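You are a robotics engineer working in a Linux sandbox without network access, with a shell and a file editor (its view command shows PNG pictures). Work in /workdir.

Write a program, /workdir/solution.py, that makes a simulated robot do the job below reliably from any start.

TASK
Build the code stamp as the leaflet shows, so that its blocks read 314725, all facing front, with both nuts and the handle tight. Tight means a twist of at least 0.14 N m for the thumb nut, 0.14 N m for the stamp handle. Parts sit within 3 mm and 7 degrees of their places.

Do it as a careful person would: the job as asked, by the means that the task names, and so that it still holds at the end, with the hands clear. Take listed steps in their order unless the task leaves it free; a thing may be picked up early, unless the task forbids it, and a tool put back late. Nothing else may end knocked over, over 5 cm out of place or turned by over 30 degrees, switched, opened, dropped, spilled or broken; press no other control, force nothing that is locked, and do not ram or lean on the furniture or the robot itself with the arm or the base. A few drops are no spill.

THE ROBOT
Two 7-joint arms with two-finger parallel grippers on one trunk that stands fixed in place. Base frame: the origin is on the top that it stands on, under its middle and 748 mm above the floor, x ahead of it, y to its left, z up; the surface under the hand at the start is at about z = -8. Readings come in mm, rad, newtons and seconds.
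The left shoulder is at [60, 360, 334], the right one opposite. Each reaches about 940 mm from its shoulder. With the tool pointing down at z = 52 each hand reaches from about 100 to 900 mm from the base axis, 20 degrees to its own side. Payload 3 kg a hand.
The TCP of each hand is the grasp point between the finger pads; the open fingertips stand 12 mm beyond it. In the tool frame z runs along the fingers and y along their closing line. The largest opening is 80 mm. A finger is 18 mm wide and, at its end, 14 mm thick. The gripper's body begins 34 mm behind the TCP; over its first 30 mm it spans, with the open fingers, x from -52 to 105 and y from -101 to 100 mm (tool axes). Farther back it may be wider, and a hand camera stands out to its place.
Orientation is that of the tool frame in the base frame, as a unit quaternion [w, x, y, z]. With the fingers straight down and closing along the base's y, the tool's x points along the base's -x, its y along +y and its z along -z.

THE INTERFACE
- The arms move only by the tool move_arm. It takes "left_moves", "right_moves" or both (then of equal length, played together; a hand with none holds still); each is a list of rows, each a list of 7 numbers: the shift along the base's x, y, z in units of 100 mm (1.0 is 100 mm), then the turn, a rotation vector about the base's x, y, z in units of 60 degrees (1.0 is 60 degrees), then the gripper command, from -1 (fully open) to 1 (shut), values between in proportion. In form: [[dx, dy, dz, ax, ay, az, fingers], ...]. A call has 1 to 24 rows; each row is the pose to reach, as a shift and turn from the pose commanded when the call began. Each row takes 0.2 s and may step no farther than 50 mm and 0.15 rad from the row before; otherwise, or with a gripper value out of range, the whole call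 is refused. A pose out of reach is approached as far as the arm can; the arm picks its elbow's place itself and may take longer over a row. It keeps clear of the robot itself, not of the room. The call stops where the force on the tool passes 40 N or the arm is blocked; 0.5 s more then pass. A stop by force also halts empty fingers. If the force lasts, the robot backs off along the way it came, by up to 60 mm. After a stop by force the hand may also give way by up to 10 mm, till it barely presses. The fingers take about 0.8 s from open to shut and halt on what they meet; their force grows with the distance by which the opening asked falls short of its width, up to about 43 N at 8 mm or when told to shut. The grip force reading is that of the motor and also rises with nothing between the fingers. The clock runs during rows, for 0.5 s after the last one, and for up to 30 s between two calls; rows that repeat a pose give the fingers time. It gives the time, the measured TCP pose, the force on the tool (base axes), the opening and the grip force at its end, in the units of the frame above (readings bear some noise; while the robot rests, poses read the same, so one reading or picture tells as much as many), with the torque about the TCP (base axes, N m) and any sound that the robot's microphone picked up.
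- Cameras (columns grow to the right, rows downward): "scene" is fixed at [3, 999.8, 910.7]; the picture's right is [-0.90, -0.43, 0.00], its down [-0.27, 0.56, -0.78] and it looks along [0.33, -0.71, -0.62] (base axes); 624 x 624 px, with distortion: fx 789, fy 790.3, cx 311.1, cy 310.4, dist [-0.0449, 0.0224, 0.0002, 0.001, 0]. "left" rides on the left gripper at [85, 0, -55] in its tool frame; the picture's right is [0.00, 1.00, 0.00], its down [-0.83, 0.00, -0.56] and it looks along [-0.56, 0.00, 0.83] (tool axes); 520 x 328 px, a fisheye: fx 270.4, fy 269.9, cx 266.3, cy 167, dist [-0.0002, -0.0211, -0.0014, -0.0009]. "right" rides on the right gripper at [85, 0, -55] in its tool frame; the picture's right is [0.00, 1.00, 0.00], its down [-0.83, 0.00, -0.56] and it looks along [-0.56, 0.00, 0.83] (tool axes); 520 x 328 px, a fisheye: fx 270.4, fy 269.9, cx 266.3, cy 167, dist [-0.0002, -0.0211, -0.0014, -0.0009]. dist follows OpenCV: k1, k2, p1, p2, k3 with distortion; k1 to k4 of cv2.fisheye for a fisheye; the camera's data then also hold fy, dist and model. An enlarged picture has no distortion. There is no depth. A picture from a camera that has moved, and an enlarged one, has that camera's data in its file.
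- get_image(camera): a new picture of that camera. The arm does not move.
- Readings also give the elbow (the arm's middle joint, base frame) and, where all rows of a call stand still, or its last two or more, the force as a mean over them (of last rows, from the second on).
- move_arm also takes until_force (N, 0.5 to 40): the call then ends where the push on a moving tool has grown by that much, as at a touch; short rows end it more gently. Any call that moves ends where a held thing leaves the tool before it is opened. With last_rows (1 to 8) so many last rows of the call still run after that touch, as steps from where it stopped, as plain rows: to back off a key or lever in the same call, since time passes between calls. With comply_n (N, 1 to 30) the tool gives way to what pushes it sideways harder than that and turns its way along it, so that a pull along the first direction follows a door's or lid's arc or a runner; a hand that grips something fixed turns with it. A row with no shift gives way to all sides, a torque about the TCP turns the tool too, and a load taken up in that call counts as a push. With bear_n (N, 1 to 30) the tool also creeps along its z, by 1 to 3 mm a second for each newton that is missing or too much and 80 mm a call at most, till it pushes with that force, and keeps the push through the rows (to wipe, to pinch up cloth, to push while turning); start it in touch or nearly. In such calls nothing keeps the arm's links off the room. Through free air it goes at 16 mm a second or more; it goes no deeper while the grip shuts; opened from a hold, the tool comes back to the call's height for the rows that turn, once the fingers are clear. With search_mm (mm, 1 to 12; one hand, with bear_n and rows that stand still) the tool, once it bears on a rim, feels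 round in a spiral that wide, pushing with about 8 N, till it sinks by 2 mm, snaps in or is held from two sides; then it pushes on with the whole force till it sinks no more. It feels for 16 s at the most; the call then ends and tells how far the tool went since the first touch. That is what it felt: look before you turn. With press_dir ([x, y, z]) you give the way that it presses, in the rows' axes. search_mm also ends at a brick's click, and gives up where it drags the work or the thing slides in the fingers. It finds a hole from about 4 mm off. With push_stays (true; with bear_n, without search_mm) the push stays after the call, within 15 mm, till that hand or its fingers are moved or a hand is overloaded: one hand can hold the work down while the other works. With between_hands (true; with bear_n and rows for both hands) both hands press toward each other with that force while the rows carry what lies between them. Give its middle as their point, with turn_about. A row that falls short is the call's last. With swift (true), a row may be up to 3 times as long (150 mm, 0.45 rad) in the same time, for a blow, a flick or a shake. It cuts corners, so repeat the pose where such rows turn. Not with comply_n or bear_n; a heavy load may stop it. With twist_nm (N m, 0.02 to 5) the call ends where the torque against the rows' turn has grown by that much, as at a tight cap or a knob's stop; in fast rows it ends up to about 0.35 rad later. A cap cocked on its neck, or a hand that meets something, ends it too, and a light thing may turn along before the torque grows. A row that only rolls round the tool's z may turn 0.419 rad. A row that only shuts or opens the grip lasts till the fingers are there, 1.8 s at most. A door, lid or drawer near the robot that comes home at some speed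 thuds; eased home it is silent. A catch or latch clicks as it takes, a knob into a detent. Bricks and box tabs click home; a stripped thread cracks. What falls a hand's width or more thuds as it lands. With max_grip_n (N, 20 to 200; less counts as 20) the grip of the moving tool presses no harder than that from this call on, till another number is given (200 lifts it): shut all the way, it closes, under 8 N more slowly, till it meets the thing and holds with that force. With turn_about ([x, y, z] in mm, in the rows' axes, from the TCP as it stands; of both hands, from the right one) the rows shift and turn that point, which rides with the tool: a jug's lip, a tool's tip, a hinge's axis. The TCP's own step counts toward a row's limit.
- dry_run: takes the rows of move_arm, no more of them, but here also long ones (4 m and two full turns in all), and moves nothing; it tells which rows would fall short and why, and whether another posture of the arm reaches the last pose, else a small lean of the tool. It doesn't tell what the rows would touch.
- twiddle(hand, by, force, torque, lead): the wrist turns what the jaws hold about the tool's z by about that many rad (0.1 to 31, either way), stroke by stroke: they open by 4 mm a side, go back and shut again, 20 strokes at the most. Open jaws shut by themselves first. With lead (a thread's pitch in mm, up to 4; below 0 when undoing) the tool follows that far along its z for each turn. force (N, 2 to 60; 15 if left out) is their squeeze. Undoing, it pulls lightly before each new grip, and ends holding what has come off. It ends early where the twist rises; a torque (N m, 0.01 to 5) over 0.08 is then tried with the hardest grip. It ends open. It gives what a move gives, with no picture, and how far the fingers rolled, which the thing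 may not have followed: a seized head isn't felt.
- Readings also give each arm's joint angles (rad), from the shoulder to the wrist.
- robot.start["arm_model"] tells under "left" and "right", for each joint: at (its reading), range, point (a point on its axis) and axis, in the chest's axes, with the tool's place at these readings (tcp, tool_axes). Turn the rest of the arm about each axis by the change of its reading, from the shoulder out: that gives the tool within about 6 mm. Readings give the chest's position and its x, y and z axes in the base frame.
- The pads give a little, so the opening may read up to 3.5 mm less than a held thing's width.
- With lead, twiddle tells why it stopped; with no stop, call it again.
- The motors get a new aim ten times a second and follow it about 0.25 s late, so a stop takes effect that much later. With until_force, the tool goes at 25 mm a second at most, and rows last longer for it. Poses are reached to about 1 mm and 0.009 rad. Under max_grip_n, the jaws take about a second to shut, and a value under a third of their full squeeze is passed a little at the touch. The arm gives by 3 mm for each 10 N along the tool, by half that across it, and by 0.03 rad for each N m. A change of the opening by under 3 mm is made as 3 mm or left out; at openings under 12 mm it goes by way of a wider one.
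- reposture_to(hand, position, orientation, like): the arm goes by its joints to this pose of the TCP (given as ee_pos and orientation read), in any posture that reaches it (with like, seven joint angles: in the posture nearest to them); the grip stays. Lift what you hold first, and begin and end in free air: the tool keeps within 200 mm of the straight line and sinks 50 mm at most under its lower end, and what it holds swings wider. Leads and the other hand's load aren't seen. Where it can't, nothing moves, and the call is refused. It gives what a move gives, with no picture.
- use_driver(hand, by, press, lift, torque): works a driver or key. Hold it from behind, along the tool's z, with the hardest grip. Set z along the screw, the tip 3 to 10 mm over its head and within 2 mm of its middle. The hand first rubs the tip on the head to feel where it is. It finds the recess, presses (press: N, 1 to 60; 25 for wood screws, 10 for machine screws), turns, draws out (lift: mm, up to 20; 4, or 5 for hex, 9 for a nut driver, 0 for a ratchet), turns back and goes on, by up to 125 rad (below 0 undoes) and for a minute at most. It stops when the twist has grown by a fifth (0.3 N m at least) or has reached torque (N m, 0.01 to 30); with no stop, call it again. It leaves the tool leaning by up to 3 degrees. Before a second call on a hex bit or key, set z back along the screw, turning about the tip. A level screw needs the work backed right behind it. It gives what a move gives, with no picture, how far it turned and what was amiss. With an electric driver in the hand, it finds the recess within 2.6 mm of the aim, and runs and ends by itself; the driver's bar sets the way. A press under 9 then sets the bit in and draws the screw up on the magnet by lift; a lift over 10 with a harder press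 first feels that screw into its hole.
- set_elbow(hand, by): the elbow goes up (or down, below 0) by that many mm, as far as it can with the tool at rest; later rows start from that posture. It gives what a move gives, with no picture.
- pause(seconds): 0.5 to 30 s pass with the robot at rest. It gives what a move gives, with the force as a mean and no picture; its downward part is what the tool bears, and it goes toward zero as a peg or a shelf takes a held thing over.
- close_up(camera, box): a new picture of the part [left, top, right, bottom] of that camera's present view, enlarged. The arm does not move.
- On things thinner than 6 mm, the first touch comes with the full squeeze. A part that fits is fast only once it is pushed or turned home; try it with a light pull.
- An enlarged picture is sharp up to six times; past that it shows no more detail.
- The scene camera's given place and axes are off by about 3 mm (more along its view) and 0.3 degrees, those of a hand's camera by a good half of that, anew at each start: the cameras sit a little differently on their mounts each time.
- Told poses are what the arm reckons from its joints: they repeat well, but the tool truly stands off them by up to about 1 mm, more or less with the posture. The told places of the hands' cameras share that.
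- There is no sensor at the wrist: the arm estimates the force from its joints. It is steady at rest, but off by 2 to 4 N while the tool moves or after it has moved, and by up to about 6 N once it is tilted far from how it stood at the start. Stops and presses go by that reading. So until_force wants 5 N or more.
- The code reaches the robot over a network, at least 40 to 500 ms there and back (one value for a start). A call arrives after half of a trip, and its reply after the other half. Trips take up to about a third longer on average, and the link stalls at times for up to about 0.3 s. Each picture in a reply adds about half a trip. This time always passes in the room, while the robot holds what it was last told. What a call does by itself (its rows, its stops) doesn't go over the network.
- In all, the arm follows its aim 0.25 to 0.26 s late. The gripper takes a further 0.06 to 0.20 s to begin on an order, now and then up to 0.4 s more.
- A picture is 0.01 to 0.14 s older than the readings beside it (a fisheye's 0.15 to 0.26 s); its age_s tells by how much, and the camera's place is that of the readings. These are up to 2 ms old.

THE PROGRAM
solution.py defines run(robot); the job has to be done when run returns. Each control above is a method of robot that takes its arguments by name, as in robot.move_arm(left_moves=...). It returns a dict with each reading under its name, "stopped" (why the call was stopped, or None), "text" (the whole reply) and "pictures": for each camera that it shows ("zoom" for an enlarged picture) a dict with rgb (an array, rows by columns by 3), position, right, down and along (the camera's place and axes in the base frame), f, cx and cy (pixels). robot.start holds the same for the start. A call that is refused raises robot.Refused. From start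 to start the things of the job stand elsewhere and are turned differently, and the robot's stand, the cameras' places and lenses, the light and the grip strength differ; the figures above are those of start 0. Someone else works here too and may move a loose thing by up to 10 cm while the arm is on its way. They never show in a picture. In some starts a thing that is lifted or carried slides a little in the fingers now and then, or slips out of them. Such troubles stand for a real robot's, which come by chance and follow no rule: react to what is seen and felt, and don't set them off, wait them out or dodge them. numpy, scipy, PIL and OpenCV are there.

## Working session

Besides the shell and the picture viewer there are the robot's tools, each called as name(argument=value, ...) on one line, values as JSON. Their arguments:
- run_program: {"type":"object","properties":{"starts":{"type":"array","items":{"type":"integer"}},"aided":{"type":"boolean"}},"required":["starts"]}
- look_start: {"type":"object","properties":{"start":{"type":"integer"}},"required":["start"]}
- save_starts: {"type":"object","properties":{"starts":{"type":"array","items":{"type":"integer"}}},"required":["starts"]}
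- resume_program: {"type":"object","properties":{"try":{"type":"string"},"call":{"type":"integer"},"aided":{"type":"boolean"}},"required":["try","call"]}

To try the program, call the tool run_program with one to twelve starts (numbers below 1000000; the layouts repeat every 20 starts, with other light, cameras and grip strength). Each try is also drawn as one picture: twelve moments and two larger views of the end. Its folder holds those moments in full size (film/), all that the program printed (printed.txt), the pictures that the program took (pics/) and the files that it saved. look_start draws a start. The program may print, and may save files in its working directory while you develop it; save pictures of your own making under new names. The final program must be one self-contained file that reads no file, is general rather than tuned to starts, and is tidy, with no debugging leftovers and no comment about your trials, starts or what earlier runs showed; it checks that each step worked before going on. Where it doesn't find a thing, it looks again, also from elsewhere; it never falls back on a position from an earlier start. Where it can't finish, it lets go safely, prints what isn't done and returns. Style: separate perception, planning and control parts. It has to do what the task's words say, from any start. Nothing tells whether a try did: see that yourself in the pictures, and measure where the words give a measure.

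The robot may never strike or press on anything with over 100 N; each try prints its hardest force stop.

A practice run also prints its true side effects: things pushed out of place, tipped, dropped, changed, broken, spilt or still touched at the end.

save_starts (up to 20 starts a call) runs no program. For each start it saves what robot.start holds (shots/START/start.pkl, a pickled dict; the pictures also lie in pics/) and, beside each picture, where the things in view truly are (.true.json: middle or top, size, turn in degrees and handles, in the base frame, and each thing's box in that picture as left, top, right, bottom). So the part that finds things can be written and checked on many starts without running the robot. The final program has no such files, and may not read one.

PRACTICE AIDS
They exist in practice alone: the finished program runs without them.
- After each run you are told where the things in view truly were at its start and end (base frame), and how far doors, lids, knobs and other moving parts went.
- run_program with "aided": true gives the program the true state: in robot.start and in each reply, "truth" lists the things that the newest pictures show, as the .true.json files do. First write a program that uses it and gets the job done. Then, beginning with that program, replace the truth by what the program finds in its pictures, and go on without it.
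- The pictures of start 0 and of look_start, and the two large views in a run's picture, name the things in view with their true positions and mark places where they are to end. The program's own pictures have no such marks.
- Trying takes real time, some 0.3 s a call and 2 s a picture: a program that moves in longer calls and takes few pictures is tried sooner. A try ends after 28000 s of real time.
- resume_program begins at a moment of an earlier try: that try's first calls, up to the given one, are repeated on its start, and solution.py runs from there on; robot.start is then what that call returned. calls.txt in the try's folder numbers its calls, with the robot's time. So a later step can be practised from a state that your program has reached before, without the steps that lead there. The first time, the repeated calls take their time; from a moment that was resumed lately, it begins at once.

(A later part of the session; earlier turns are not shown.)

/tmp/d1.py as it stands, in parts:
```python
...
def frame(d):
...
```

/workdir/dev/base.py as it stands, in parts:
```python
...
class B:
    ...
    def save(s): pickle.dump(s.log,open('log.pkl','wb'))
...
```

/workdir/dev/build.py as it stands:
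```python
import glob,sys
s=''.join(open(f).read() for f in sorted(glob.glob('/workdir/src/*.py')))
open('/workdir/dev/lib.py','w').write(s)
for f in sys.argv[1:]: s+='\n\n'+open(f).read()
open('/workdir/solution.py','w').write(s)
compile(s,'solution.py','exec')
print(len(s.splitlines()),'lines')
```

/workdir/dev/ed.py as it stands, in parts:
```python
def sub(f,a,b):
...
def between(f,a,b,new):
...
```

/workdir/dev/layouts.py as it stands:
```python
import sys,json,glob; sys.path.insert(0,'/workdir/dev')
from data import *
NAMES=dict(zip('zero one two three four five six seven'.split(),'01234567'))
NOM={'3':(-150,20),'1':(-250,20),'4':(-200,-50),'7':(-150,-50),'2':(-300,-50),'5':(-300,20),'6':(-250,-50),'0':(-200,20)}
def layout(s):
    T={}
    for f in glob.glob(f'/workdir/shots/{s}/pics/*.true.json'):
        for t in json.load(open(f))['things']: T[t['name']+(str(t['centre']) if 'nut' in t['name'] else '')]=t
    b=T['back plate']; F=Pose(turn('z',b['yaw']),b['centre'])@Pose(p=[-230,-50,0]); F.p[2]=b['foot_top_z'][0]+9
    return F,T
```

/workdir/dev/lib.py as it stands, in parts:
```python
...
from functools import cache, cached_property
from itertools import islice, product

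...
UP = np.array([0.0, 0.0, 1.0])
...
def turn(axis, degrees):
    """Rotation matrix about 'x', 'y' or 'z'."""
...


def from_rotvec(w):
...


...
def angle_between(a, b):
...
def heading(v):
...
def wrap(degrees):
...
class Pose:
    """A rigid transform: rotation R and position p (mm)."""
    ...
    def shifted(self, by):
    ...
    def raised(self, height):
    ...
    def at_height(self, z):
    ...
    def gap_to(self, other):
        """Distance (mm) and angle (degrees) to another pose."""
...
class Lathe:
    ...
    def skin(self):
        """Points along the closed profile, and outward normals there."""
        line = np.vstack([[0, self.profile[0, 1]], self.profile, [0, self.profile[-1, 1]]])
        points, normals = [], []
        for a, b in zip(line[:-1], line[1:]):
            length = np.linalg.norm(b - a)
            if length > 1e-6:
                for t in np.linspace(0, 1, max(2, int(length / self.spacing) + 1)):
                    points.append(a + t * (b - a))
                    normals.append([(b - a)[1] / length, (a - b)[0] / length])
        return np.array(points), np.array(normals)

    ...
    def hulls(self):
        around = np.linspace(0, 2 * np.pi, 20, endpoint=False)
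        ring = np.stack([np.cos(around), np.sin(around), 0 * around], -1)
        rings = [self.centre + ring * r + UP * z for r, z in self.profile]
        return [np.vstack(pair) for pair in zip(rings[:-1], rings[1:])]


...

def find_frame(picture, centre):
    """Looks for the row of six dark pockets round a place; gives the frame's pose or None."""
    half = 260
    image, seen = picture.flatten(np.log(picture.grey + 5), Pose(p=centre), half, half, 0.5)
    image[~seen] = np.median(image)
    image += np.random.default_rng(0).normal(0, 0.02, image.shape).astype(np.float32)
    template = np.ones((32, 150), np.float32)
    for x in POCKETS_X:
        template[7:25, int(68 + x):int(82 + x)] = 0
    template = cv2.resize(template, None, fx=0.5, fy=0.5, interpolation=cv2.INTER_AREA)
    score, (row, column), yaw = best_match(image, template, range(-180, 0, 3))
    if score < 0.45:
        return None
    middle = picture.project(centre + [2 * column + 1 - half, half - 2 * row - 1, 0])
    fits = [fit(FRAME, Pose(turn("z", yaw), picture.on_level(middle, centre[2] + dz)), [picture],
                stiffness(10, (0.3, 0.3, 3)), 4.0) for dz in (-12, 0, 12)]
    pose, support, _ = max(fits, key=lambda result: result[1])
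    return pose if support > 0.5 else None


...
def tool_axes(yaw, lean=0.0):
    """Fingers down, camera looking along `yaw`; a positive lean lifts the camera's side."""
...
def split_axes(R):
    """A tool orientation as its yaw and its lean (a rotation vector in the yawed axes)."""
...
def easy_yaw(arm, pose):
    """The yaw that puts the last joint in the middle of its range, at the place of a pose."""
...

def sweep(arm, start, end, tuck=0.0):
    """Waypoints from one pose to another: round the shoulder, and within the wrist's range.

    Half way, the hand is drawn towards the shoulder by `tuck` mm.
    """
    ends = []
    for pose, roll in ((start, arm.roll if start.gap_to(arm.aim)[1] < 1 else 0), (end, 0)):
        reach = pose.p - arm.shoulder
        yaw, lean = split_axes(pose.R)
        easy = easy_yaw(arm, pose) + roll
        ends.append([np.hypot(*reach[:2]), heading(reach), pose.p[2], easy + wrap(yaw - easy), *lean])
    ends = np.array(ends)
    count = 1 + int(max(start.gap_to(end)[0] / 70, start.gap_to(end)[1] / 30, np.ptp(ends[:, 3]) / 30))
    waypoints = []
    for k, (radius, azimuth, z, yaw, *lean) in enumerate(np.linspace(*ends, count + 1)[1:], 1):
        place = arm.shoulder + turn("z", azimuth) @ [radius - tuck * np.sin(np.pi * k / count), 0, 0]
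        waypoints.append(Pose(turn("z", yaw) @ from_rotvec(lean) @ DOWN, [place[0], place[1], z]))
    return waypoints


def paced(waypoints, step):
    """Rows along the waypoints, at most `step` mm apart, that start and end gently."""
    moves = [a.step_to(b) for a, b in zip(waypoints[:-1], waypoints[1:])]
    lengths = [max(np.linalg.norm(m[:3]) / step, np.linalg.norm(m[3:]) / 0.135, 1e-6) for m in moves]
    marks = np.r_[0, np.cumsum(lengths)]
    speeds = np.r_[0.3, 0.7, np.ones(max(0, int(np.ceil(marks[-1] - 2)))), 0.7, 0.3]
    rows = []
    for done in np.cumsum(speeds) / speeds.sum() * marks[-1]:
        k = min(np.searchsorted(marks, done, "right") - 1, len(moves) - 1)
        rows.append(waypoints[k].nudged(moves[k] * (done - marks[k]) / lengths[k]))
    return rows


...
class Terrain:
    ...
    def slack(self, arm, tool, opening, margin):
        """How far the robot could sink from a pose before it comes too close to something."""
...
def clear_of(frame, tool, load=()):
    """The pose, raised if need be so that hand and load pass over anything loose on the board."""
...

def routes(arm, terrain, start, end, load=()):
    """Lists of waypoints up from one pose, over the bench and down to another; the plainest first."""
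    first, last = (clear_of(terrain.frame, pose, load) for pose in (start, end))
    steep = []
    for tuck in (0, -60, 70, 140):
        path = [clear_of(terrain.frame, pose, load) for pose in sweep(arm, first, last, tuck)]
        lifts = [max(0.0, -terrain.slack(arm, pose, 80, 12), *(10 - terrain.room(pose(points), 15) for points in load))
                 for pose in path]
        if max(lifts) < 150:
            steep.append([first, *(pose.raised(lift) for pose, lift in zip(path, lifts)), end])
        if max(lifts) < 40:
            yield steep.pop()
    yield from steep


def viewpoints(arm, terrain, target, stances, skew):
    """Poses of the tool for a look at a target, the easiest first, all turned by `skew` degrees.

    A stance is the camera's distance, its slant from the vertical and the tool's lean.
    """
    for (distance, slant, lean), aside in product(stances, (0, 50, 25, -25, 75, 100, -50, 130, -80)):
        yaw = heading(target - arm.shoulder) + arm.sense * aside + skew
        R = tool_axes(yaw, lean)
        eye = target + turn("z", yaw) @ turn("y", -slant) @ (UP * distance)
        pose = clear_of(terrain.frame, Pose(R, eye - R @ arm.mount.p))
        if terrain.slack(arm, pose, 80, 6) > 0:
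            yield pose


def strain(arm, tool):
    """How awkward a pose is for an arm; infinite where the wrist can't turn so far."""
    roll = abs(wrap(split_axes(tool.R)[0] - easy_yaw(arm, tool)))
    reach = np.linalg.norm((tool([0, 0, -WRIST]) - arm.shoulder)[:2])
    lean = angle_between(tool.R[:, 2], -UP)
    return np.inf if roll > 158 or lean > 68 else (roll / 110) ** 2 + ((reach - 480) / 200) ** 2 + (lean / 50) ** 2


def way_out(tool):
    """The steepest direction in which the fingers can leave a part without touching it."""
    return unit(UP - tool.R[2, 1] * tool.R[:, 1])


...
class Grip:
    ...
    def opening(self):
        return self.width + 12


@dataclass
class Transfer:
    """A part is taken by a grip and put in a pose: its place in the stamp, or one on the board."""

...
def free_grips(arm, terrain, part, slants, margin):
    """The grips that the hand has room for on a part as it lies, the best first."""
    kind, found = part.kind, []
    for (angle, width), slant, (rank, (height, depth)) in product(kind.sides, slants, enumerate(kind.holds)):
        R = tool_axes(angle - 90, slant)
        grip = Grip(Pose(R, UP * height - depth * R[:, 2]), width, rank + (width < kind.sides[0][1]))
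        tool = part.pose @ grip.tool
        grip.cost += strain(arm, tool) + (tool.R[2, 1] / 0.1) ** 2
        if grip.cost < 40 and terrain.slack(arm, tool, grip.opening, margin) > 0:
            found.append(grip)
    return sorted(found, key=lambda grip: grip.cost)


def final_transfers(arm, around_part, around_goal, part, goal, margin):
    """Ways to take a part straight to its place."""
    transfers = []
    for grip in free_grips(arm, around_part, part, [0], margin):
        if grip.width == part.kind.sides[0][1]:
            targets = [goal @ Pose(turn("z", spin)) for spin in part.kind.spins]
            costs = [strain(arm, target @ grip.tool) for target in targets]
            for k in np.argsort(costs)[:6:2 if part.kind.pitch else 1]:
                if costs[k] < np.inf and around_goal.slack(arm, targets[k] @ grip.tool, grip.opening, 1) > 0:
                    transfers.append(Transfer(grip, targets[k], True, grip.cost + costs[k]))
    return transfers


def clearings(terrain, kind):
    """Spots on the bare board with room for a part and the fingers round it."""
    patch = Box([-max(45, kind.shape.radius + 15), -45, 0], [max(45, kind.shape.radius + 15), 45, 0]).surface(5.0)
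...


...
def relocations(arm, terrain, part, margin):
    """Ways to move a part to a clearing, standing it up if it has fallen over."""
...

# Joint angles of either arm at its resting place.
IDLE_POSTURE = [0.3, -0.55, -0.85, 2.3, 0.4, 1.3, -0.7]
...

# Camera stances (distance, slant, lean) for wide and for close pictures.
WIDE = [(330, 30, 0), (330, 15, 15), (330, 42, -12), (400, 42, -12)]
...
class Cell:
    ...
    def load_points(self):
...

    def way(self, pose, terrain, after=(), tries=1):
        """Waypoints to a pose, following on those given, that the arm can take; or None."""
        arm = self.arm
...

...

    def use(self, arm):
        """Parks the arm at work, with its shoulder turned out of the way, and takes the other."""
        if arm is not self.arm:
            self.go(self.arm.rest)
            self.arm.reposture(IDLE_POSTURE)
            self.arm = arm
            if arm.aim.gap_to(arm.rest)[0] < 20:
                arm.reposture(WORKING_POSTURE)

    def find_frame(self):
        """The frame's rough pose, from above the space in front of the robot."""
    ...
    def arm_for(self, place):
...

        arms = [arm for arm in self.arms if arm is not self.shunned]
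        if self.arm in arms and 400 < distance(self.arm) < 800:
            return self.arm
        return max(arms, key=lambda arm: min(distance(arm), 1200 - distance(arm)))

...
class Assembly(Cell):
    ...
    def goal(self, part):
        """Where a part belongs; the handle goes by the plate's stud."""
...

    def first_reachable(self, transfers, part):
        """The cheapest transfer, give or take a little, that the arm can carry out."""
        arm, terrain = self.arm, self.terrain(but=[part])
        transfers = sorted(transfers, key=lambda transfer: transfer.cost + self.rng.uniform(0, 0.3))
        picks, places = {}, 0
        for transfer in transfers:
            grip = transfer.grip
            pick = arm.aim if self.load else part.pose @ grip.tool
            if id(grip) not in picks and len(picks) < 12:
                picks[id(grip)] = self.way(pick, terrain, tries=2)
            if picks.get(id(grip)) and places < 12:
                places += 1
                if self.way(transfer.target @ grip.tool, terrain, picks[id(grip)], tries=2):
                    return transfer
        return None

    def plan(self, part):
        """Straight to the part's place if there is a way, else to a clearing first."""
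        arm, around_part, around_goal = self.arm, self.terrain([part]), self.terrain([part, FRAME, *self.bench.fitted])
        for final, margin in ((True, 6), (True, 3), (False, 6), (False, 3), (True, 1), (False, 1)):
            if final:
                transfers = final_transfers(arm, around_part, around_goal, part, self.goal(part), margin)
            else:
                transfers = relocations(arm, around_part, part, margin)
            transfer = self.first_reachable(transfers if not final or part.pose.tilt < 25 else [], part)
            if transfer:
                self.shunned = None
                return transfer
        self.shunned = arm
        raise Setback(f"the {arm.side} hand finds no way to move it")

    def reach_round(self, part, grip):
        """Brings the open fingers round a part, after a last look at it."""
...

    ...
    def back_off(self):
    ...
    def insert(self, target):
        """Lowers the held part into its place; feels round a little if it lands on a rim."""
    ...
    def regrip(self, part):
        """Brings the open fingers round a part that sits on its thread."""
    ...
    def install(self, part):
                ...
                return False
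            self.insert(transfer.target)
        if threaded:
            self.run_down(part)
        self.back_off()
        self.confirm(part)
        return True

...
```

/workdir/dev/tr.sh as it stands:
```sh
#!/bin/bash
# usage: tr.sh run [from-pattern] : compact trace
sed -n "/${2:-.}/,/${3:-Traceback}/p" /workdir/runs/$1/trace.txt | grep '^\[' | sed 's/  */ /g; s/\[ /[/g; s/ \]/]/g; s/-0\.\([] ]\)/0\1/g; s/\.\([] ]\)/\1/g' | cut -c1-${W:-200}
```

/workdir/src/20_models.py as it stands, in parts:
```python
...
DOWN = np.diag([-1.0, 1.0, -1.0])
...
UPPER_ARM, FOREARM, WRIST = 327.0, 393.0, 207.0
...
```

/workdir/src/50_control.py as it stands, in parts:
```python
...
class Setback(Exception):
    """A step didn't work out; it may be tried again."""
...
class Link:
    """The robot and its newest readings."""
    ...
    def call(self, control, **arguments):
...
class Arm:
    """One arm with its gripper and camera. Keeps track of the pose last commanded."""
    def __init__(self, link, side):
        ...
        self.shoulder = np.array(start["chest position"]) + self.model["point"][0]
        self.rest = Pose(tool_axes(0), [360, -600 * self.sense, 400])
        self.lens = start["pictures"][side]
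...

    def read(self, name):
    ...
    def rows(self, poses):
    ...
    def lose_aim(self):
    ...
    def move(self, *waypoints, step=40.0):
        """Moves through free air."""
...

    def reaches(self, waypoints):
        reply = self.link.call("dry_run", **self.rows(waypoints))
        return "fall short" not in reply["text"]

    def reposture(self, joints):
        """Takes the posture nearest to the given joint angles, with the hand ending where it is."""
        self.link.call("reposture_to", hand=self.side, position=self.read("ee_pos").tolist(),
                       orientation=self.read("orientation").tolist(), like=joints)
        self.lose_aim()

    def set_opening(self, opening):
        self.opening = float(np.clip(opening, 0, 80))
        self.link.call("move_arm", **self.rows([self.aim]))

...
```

```bash
cd /workdir && W=170 dev/tr.sh 033_start48 | tail -22 | head -9; python3 - <<'E'
import sys; sys.path.insert(0,'dev')
from layouts import *
for s in range(20):
    F,T=layout(s)
    o=[]
    for n,uv,b in (('2',(-300,-50),(60,360)),('5',(-300,20),(60,360)),('H',(295,-42),(60,-360)),('N',(220,-42),(60,-360))):
        p=F([*uv,0])[:2]; d=p-b; o.append(f"{n}{p.round().astype(int)} r{np.linalg.norm(d):.0f} a{heading(d):.0f} far{np.linalg.norm(p-[60,-b[1]]):.0f}")
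    print(s,F.p.round().astype(int),round(F.yaw),' | '.join(o))
from PIL import Image
ims=[np.array(Image.open(f'shots/{s}/pics/000_scene.png').convert('RGB')) for s in (7,8)]
Image.fromarray(np.hstack(ims)).save('/tmp/a.png')
E
```

```text
[271|187s] dry row 5: the arm would meet the other arm
[272|187s] dry row 3: the arm would meet the other arm
[273|187s] dry row 4: the arm would meet the other arm
[273|187s] SETBACK the right hand finds no way to move it
[273|187s] ===== back plate
[274|187s] dry 1 is at the shoulder)
[275|187s] dry 1 is at the shoulder)
[275|187s] SETBACK there is no clear way for the arm
[275|187s] ===== left thumb nut
0 [323  71  23] -101 2[331 375] r271 a3 far784 | 5[400 362] r340 a0 far798 | H[ 225 -210] r223 a42 far594 | N[ 240 -137] r287 a51 far528
1 [339  -7  31] -99 2[336 297] r283 a-13 far713 | 5[405 286] r353 a-12 far733 | H[ 251 -292] r203 a20 far679 | N[ 263 -218] r248 a35 far612
2 [303 -70  21] -92 2[264 231] r241 a-32 far625 | 5[334 229] r303 a-26 far649 | H[ 251 -364] r191 a-1 far748 | N[ 253 -289] r206 a20 far677
3 [324  68  22] -101 2[332 372] r272 a3 far781 | 5[401 359] r341 a-0 far796 | H[ 226 -213] r222 a41 far597 | N[ 241 -140] r285 a51 far531
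4 [273 -69  28] -85 2[197 225] r192 a-44 far601 | 5[267 231] r244 a-32 far627 | H[ 257 -367] r197 a-2 far753 | N[ 250 -292] r202 a20 far679
5 [330   9  30] -79 2[224 294] r176 a-22 far674 | 5[292 308] r238 a-13 far707 | H[ 345 -288] r294 a14 far708 | N[ 331 -215] r307 a28 far635
6 [295 -18  27] -90 2[245 282] r201 a-23 far668 | 5[315 282] r267 a-17 far691 | H[ 253 -313] r199 a14 far700 | N[ 253 -238] r228 a32 far628
7 [259  93  27] -98 2[252 397] r195 a11 far781 | 5[321 387] r262 a6 far791 | H[ 177 -194] r203 a55 far566 | N[ 187 -119] r272 a62 far496
8 [256 -20  23] -90 2[206 280] r166 a-29 far656 | 5[276 280] r230 a-20 far675 | H[ 214 -315] r160 a16 far692 | N[ 214 -240] r195 a38 far619
9 [262  97  23] -103 2[281 401] r225 a10 far792 | 5[349 385] r290 a5 far799 | H[ 155 -181] r203 a62 far549 | N[ 172 -108] r276 a66 far481
10 [314  62  23] -87 2[248 359] r188 a-0 far743 | 5[318 363] r258 a1 far767 | H[ 288 -235] r260 a29 far637 | N[ 284 -160] r300 a42 far566
11 [325 -67  30] -93 2[291 236] r262 a-28 far639 | 5[361 232] r327 a-23 far664 | H[ 268 -359] r208 a0 far748 | N[ 272 -284] r225 a20 far678
12 [283 -89  29] -85 2[207 205] r214 a-46 far584 | 5[277 211] r263 a-34 far611 | H[ 267 -387] r209 a-7 far775 | N[ 260 -312] r206 a13 far701
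13 [307  63  21] -98 2[300 367] r240 a2 far765 | 5[369 357] r309 a-1 far781 | H[ 225 -224] r214 a40 far606 | N[ 235 -149] r274 a50 far539
14 [314 -38  27] -84 2[233 255] r203 a-31 far639 | 5[303 262] r262 a-22 far668 | H[ 303 -336] r244 a6 far738 | N[ 295 -262] r255 a23 far665
15 [320  79  26] -101 2[328 383] r269 a5 far790 | 5[397 370] r337 a2 far804 | H[ 222 -202] r226 a44 far585 | N[ 237 -129] r291 a53 far520
16 [323 -15  24] -101 2[331 289] r280 a-15 far704 | 5[400 276] r350 a-14 far721 | H[ 225 -296] r177 a21 far677 | N[ 240 -223] r226 a37 far610
17 [313   5  30] -83 2[227 297] r179 a-21 far678 | 5[297 305] r243 a-13 far706 | H[ 308 -293] r257 a15 far698 | N[ 298 -218] r277 a31 far626
18 [267  96  22] -104 2[291 399] r235 a10 far794 | 5[359 383] r300 a4 far800 | H[ 155 -180] r204 a62 far548 | N[ 173 -107] r277 a66 far481
19 [322 -77  26] -98 2[315 227] r287 a-28 far640 | 5[384 217] r354 a-24 far662 | H[ 240 -364] r180 a-1 far746 | N[ 250 -289] r203 a20 far677
```

View /tmp/a.png

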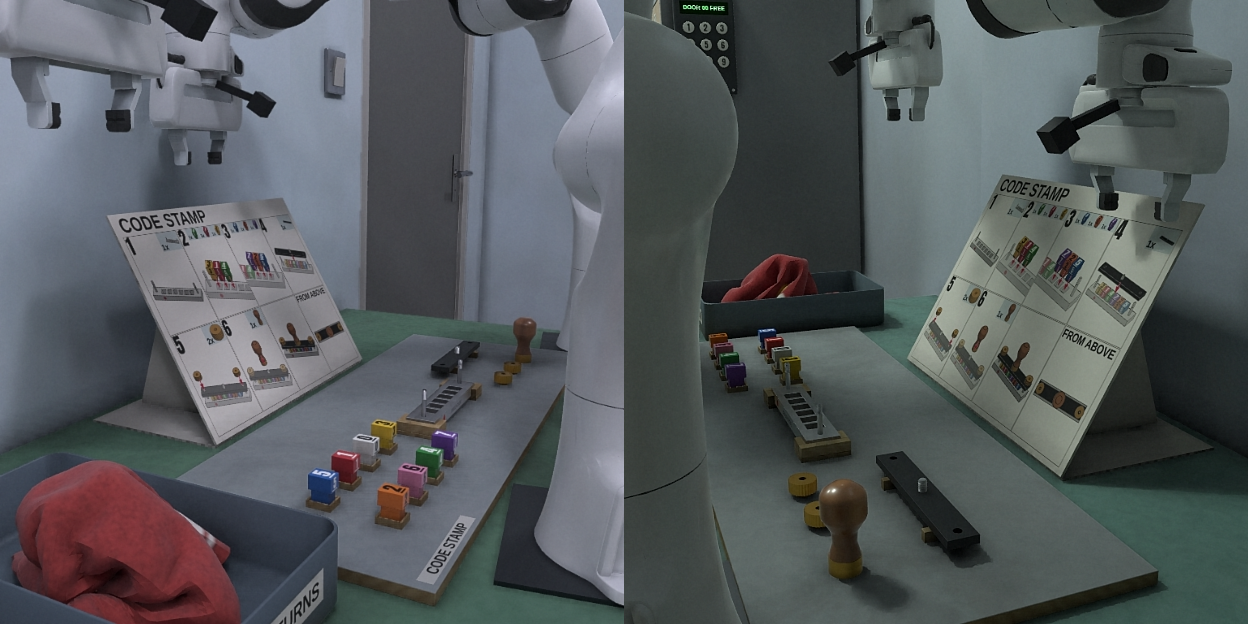

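```bash
cd /workdir && cat > dev/parkmap.py <<'E'
def run(robot):
    from PIL import Image
    link=Link(robot); L,Rr=Arm(link,'left'),Arm(link,'right')
    def go(a,P): a.move(*sweep(a,a.aim,P))
    def park(a,x,y,z):
        y*=-a.sense; go(a,Pose(tool_axes(heading(np.array([x,y,z])-a.shoulder)),[x,y,z])); print(a.side,'park',(x,y,z),a.read('joint angles').round(2))
    L.move(Pose(tool_axes(0),[400,450,420])); Rr.move(Pose(tool_axes(0),[400,-100,420])); park(Rr,400,450,420)
    for a in (L,Rr):
        ims=[]
        for yaw,lean in ((0,-85),(70,-45),(130,-45)):
            yaw*=-a.sense
            try:
                go(a,Pose(tool_axes(yaw,lean),a.shoulder+turn('z',yaw*.6)@[420,0,200])); robot.pause(seconds=.5)
                ims.append(robot.get_image(camera=a.side)['pictures'][a.side]['rgb'])
            except Setback as e: print(e)
        Image.fromarray(np.hstack(ims)).save(f'room_{a.side}.png'); park(a,400,450,420)
    for a,o,z,yaws,azs in ((Rr,L,35,(90,135,180,0,45,255),(-45,-30,-15,10)),(L,Rr,65,(90,135,180,0),(-45,-16,0))):
        go(a,Pose(tool_axes(90*a.sense),[320,0,160]))
        for P in ((560,400,450),(420,380,560),(440,300,600),(360,600,400),(60,760,450)):
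            park(o,*P)
            for yaw in yaws:
                hub=Pose(tool_axes(yaw*a.sense),[320,0,150]); pre=sweep(a,a.aim,hub); out=[]
                for az in azs:
                    lo,hi=110,340; why=''
                    for _ in range(5):
                        r=(lo+hi)/2; p=o.shoulder+turn('z',az*a.sense)@[r,0,0]; T=Pose(hub.R,p)
                        t=robot.dry_run(**a.rows(pre+[T.at_height(130).shifted([40,-60*a.sense,0]),T.at_height(120),T.at_height(z)]))['text']
                        if 'fall short' in t: lo=r; why='o' if 'other arm' in t else 's' if 'stretched' in t else 'j'
                        else: hi=r
                    out.append(f"{hi:.0f}{why}")
                print('   ',yaw,*out)
        park(o,400,450,420); park(a,400,450,420)
E
python3 dev/build.py dev/parkmap.py
```

```text
1947 lines
```

run_program(starts=[1])

```text
start 1: the program ran to its end; ended at 362 s after 939 calls; force stops 0; side effects: none; picture: runs/034_start1/film.png
truly, at the start (base frame, mm): number one block middle [402.0, 236.0, 28.0], turned -99.0 degrees; number two block middle [341.0, 297.0, 28.0], turned -99.0 degrees; number three block middle [385.0, 137.0, 28.0], turned -99.0 degrees; number four block middle [324.0, 198.0, 28.0], turned -99.0 degrees; number five block middle [410.0, 285.0, 28.0], turned -99.0 degrees; number seven block middle [316.0, 149.0, 28.0], turned -99.0 degrees; back plate middle [352.0, -242.0, 31.0], turned -99.0 degrees; thumb nut middle [275.0, -159.0, 19.0], turned -99.0 degrees; thumb nut middle [265.0, -218.0, 19.0], turned -99.0 degrees; stamp handle middle [301.0, -305.0, 28.0], turned 3.0 degrees; leaflet middle [636.0, -57.0, 132.0], turned -99.0 degrees; red t-shirt middle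 [510.0, 480.0, 36.0], its own corners (two of the hem, then the upper outer ends) [[444.0, 497.0, 5.0], [503.0, 481.0, 5.0], [529.0, 385.0, 7.0], [464.0, 551.0, 5.0]], the middle of its top edge [607.0, 440.0, 5.0], 19% lying open; number zero block middle [393.0, 187.0, 28.0], turned -99.0 degrees; returns basket middle [517.0, 470.0, 32.0], turned -99.0 degrees; number six block middle [333.0, 248.0, 28.0], turned -99.0 degrees; stamp kit board middle [370.0, -12.0, 14.0], turned -99.0 degrees
truly, at the end (base frame, mm): number one block middle [402.0, 236.0, 28.0], turned -99.0 degrees; number two block middle [341.0, 297.0, 28.0], turned -99.0 degrees; number three block middle [385.0, 137.0, 28.0], turned -99.0 degrees; number four block middle [324.0, 198.0, 28.0], turned -99.0 degrees; number five block middle [410.0, 285.0, 28.0], turned -99.0 degrees; number seven block middle [316.0, 149.0, 28.0], turned -99.0 degrees; back plate middle [352.0, -242.0, 31.0], turned -99.0 degrees; thumb nut middle [275.0, -159.0, 19.0], turned -99.0 degrees; thumb nut middle [265.0, -218.0, 19.0], turned -99.0 degrees; stamp handle middle [301.0, -305.0, 28.0], turned 3.0 degrees; red t-shirt middle [510.0, 480.0, 36.0], its own corners (two of the hem, then the upper outer ends) [[444.0, 497.0, 5.0], [503.0, 481.0, 5.0], [529.0, 385.0, 7.0], [464.0, 551.0, 5.0]], the middle of its top edge [607.0, 440.0, 5.0], 19% lying open; returns basket middle [517.0, 470.0, 32.0], turned -99.0 degrees; number six block middle [333.0, 248.0, 28.0], turned -99.0 degrees
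right park (400, -450, 420) [ 0.08 -0.69 -0.26  2.46 -0.17  1.36  0.17]
left park (400, 450, 420) [-0.83 -0.74  0.44  2.45  0.29  1.4  -0.29]
right park (400, -450, 420) [-0.52 -0.68  0.2   2.46  0.13  1.35 -0.12]
left park (560, 400, 450) [-0.86 -0.25  0.7   1.97  0.17  1.37 -0.13]
    90 196o 196o 203j 340s
    135 196o 196o 189o 340s
    180 196o 196o 189o 340s
    0 196o 196o 218j 340s
    45 211j 211j 196o 340s
    255 196o 211j 211j 340s
left park (420, 380, 560) [-0.77 -0.66  0.45  2.02  0.28  1.73 -0.31]
    90 196o 196j 203j 340s
    135 196o 189o 196o 340s
    180 196o 189o 189o 340s
    0 196o 196j 218j 340s
    45 211j 211j 196o 340s
    255 196o 211j 211j 340s
left park (440, 300, 600) [-0.71 -0.58  0.55  1.83  0.3   1.81 -0.32]
    90 196o 196j 203j 340s
    135 196o 182o 189o 340s
    180 196o 182o 189o 340s
    0 196o 196j 218j 340s
    45 211j 211j 196o 340s
    255 196o 211j 211j 340s
left park (360, 600, 400) [-1.06 -0.58  0.33  2.43  0.19  1.28 -0.17]
    90 196o 196o 203j 340s
    135 196o 196o 189o 340s
    180 196o 196o 189o 340s
    0 196o 196o 218j 340s
    45 211j 211j 196o 340s
    255 196o 211j 211j 340s
left park (60, 760, 450) [-1.52 -0.51 -0.04  2.27 -0.02  1.38  0.02]
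    90 175o 196j 203j 340s
    135 175o 189o 196o 340s
    180 182j 189o 196o 340s
    0 175o 196j 218j 340s
    45 211j 203j 196o 340s
    255 196j 211j 211j 340s
left park (400, 450, 420) [-0.82 -0.74  0.44  2.45  0.29  1.4  -0.29]
right park (400, -450, 420) [-0.52 -0.68  0.21  2.46  0.13  1.35 -0.13]
right park (560, -400, 450) [-0.46 -0.2   0.35  1.97  0.07  1.36 -0.06]
    90 189o 203o 218o
    135 189o 182o 218o
    180 189o 182o 218o
    0 189o 211j 218o
right park (420, -380, 560) [-0.45 -0.6   0.26  2.04  0.15  1.68 -0.16]
    90 182o 203o 211o
    135 182o 175o 211o
    180 182o 175o 211o
    0 182o 211j 211o
right park (440, -300, 600) [-0.36 -0.5   0.35  1.83  0.17  1.78 -0.18]
    90 182o 203j 211j
    135 182o 168o 203o
    180 182o 168o 203o
    0 182o 211j 211j
right park (360, -600, 400) [-0.73 -0.55  0.04  2.43  0.03  1.26 -0.03]
    90 196o 203o 232o
    135 196o 189o 232o
    180 196o 182o 232o
    0 196o 211j 232o
right park (60, -760, 450) [-1.18 -0.53 -0.31  2.26 -0.16  1.39  0.15]
    90 189o 203o 254o
    135 189o 196o 254o
    180 189o 196o 254o
    0 196o 211j 254o
right park (400, -450, 420) [-0.53 -0.68  0.22  2.46  0.14  1.35 -0.13]
left park (400, 450, 420) [-0.85 -0.75  0.45  2.45  0.31  1.4  -0.31]
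```

```bash
cd /workdir && grep -m3 -B0 "1 is at the shoulder" runs/033_start48/trace.txt; ls runs/034_start1; python3 -c "
from PIL import Image; import numpy as np
Image.fromarray(np.vstack([np.array(Image.open(f'runs/034_start1/room_{s}.png')) for s in ('left','right')])).save('/tmp/a.png')"; sed -n '274,276p' runs/033_start48/calls.txt | cut -c1-600
```

```text
[274|187s]   dry 1 is at the shoulder)
[275|187s]   dry 1 is at the shoulder)
--
[276|187s]   dry 1 is at the shoulder)
calls.txt
film
film.png
pics
printed.txt
room_left.png
room_right.png
solution.py
274 211.4 s dry_run
275 211.6 s dry_run
276 212.0 s dry_run
```

View /tmp/a.png

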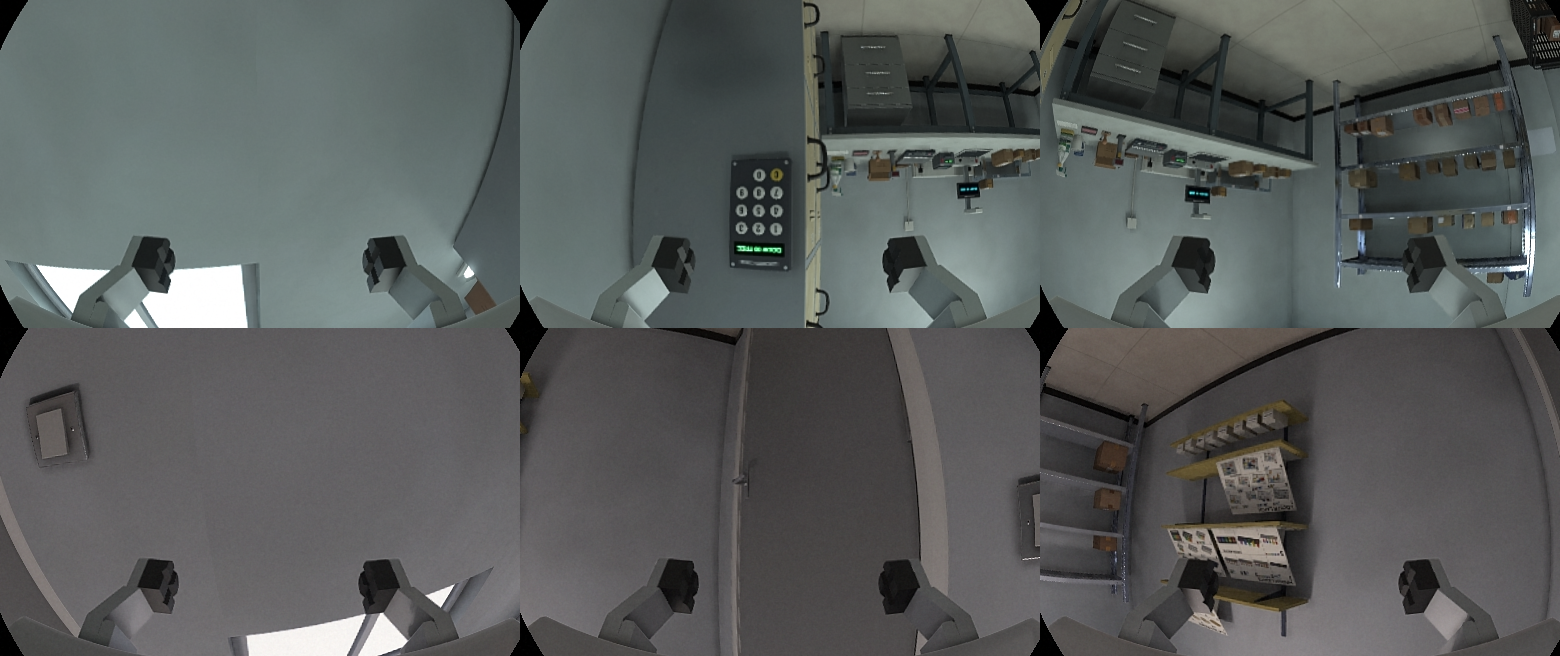

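```bash
cd /workdir && cat dev/ed.py && PYTHONPATH=dev python3 - <<'E'
from ed import *
between(P,'def sweep(','def paced(','''def sweep(arm, start, end):
    """Waypoints from one pose to another: round the shoulder, and within the wrist's range."""
    ends = []
    for pose, roll in ((start, arm.roll if start.gap_to(arm.aim)[1] < 1 else 0), (end, 0)):
        reach = pose.p - arm.shoulder
        yaw, lean = split_axes(pose.R)
        easy = easy_yaw(arm, pose) + roll
        ends.append([np.hypot(*reach[:2]), heading(reach), pose.p[2], easy + wrap(yaw - easy), *lean])
    ends = np.array(ends)
    count = 1 + int(max(start.gap_to(end)[0] / 70, start.gap_to(end)[1] / 30, np.ptp(ends[:, 3]) / 30))
    return [Pose(turn("z", yaw) @ from_rotvec(lean) @ DOWN,
                 arm.shoulder + turn("z", azimuth) @ [radius, 0, 0]).at_height(z)
            for radius, azimuth, z, yaw, *lean in np.linspace(*ends, count + 1)[1:]]


''')
between(P,'def routes(','def way_out(','''def routes(arm, terrain, start, end, load=()):
    """Lists of waypoints up from one pose, over the bench and down to another.

    The first goes directly; the second turns the hand over the frame, where there is most room.
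    """
    def over_frame(pose):
        swung = heading(terrain.frame.p - arm.shoulder) - heading(pose.p - arm.shoulder)
        return Pose(turn("z", swung) @ pose.R, terrain.frame.p).at_height(pose.p[2])

    first, last = (clear_of(terrain.frame, pose, load) for pose in (start, end))
    steep = []
    for stops in ([first, last], [first, over_frame(first), over_frame(last), last]):
        path = [clear_of(terrain.frame, pose, load) for a, b in pairwise(stops) for pose in sweep(arm, a, b)]
        lifts = [max(0.0, -terrain.slack(arm, pose, 80, 12), *(10 - terrain.room(pose(points), 15) for points in load))
                 for pose in path]
        if max(lifts) < 150:
            steep.append([first, *(pose.raised(lift) for pose, lift in zip(path, lifts)), end])
        if max(lifts) < 40:
            yield steep.pop()
    yield from steep


def hardship(arm, tool):
    """How near a pose brings the wrist to the ends of the arm's reach or to the other arm's base."""
    flange = tool([0, 0, -WRIST])[:2]
    outward = flange - arm.shoulder[:2]
    reach = np.linalg.norm(outward)
    room = min(np.linalg.norm(flange - back * outward / reach - arm.shoulder[:2] * [1, -1]) for back in (0, 88))
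    excess = np.maximum([reach - 750, 330 - reach, 250 - room], 0) / 35
    return np.inf if excess.max() > 2.3 else excess @ excess


def strain(arm, tool):
    """How awkward a pose is for an arm; infinite where it can't be taken."""
    roll = abs(wrap(split_axes(tool.R)[0] - easy_yaw(arm, tool)))
    lean = angle_between(tool.R[:, 2], -UP)
    return np.inf if roll > 158 or lean > 68 else (roll / 110) ** 2 + (lean / 50) ** 2 + hardship(arm, tool)


def viewpoints(arm, terrain, target, stances, skew):
    """Poses of the tool for a look at a target, the easiest first, all turned by `skew` degrees.

    A stance is the camera's distance, its slant from the vertical and the tool's lean.
    """
    poses = []
    for (distance, slant, lean), aside in product(stances, (0, 50, 25, -25, 75, 100, -50, 130, -80, 155, 180)):
        yaw = heading(target - arm.shoulder) + arm.sense * aside + skew
        R = tool_axes(yaw, lean)
        eye = target + turn("z", yaw) @ turn("y", -slant) @ (UP * distance)
        pose = clear_of(terrain.frame, Pose(R, eye - R @ arm.mount.p))
        if hardship(arm, pose) < np.inf and terrain.slack(arm, pose, 80, 6) > 0:
            poses.append(pose)
    return sorted(poses, key=lambda pose: round(hardship(arm, pose)))


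''')
between(P,'def final_transfers(','def clearings(','''def final_transfers(arm, terrain, part, goal, margin):
    """Ways to take a part straight to its place."""
    transfers = []
    targets = [goal @ Pose(turn("z", spin)) for spin in part.kind.spins[::2 if part.kind.pitch else 1]]
    for grip in free_grips(arm, terrain, part, (0, 15, -15, 25, -25), margin)[:80]:
        if grip.width == part.kind.sides[0][1]:
            costs = [strain(arm, target @ grip.tool) + grip.slanted / 2 for target in targets]
            for k in np.argsort(costs)[:3]:
                if costs[k] < np.inf and all(terrain.slack(arm, targets[k] @ grip.tool, gap, 1) > 0
                                             for gap in (grip.width, grip.opening)):
                    transfers.append(Transfer(grip, targets[k], True, grip.cost + costs[k]))
    return transfers


''')
sub(P,'''        return self.width + 12
''','''        return self.width + 12

    @property
    def slanted(self):
        return self.tool.tilt < 175
''')
sub(P,'''    for (angle, width), slant, (rank, (height, depth)) in product(kind.sides, slants, enumerate(kind.holds)):''','''    for (angle, width), slant, (rank, (height, depth)) in product(kind.sides, slants, enumerate(kind.holds)):''')
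sub(P,'zip(waypoints[:-1], waypoints[1:])','pairwise(waypoints)')
sub(G,'zip(line[:-1], line[1:])','pairwise(line)')
sub(G,'zip(rings[:-1], rings[1:])','pairwise(rings)')
sub(H,'islice, product','islice, pairwise, product')
sub(C,'[360, -600 * self.sense, 400]','[400, -390 * self.sense, 620]')
between(C,'    def reposture(','    def set_opening(','''    def raise_elbow(self):
        """Brings the elbow back over the line from shoulder to wrist, from which it drifts at work."""
        self.link.call("set_elbow", hand=self.side, by=200.0)
        self.lose_aim()

''')
between(C,'    def reaches(','    def raise_elbow(','''    def reaches(self, waypoints):
        """Whether the arm can follow the waypoints; of many, those that matter least are left out."""
        def detour(k):
            distance, angle = zip(path[k - 1].gap_to(path[k]), path[k].gap_to(path[k + 1]))
            return sum(distance) / 70 + sum(angle) / 30 + (sum(distance) - path[k - 1].gap_to(path[k + 1])[0]) / 10

        path = [self.aim, *waypoints]
        while len(path) > 25:
            del path[min(range(1, len(path) - 1), key=detour)]
        return "fall short" not in self.link.call("dry_run", **self.rows(path[1:]))["text"]

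''')
between(J,'# Joint angles of either arm','# Camera stances','')
between(J,'    def use(','    def find_frame(','''    def use(self, arm):
        """Parks the arm at work and takes the other."""
        if arm is not self.arm:
            self.go(self.arm.rest)
            self.arm.raise_elbow()
            self.arm = arm

''')
between(J,'    def way(','    def use(','''    def way(self, pose, terrain, after=()):
        """Waypoints to a pose, following on those given, that the arm can take; or None."""
        arm = self.arm
        paths = routes(arm, terrain, after[-1] if after else arm.aim, pose, self.load_points())
        return next((path for path in paths if arm.reaches([*after, *path])), None)

    def go(self, pose):
        """Moves to a pose: over the bench once that is known, and straight and high up before."""
        arm = self.arm
        path = self.way(pose, self.terrain()) if self.bench else [arm.aim.at_height(max(arm.aim.p[2], 320)), pose]
        if path is None:
            raise Setback("there is no clear way for the arm")
        arm.move(*path, step=25.0 if self.load else 40.0)

''')
between(J,'    def first_reachable(','    def reach_round(','''    def first_reachable(self, transfers, part):
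        """The cheapest transfer, give or take a little, that the arm can carry out."""
        arm, terrain = self.arm, self.terrain(but=[part])
        transfers = sorted(transfers, key=lambda transfer: transfer.cost + self.rng.uniform(0, 0.3))
        picks, places = {}, 0
        for transfer in transfers:
            pick = arm.aim if self.load else part.pose @ transfer.grip.tool
            attitude = pick.R.tobytes()
            if attitude not in picks and len(picks) < 12:
                picks[attitude] = self.way(pick, terrain)
            if picks.get(attitude) and places < 12:
                places += 1
                if self.way(transfer.target @ transfer.grip.tool, terrain, picks[attitude]):
                    return transfer
        return None

    def plan(self, part):
        """Straight to the part's place if there is a way, else to a clearing first."""
        arm, terrain = self.arm, self.terrain(but=[part])
        for final, margin in ((True, 6), (True, 3), (False, 6), (False, 3), (True, 1), (False, 1)):
            if final:
                transfers = final_transfers(arm, terrain, part, self.goal(part), margin)
            else:
                transfers = relocations(arm, terrain, part, margin)
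            transfer = self.first_reachable(transfers if not final or part.pose.tilt < 25 else [], part)
            if transfer:
                self.shunned = None
                return transfer
        self.shunned = arm
        raise Setback(f"the {arm.side} hand finds no way to move it")

''')
sub(J,'''            self.insert(transfer.target)
        if threaded:''','''            self.insert(transfer.target)
            if threaded and transfer.grip.slanted:
                self.back_off()
                self.regrip(part)
        if threaded:''')
sub(J,'400 < distance(self.arm) < 800','400 < distance(self.arm) < 820')
sub(J,'1200 - distance(arm)','1250 - distance(arm)')
E
python3 --version; python3 dev/build.py; grep -n "Python\|python" runs/034_start1/printed.txt | head -2
```

```text
def sub(f,a,b):
    s=open(f).read(); assert s.count(a)==1,(f,a,s.count(a)); open(f,'w').write(s.replace(a,b))
def between(f,a,b,new):
    "replace from marker a up to (not including) marker b"
    s=open(f).read(); assert s.count(a)==1,(f,a,s.count(a)); i=s.index(a); j=s.index(b,i+1) if b else len(s); open(f,'w').write(s[:i]+new+s[j:])
H,G,M,P,L,C,J=['/workdir/src/'+n+'.py' for n in '00_header 10_geometry 20_models 30_perception 40_planning 50_control 60_job'.split()]
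T='/workdir/dev/trace.py'
Python 3.13.15
1913 linesTraceback (most recent call last):
  File "<stdin>", line 2, in <module>
  File "/workdir/dev/ed.py", line 5, in between
    s=open(f).read(); assert s.count(a)==1,(f,a,s.count(a)); i=s.index(a); j=s.index(b,i+1) if b else len(s); open(f,'w').write(s[:i]+new+s[j:])
                             ^^^^^^^^^^^^^
AssertionError: ('/workdir/src/30_perception.py', 'def sweep(', 0)
```

```bash
d=$(ls -td /tmp/bash_jobs.*/*/ | sed -n 2p); ls $d; grep -l "def hardship" -r /tmp/bash_jobs.* 2>/dev/null | head
```

```text
dev
pics
runs
shots
solution.py
src
start0
```

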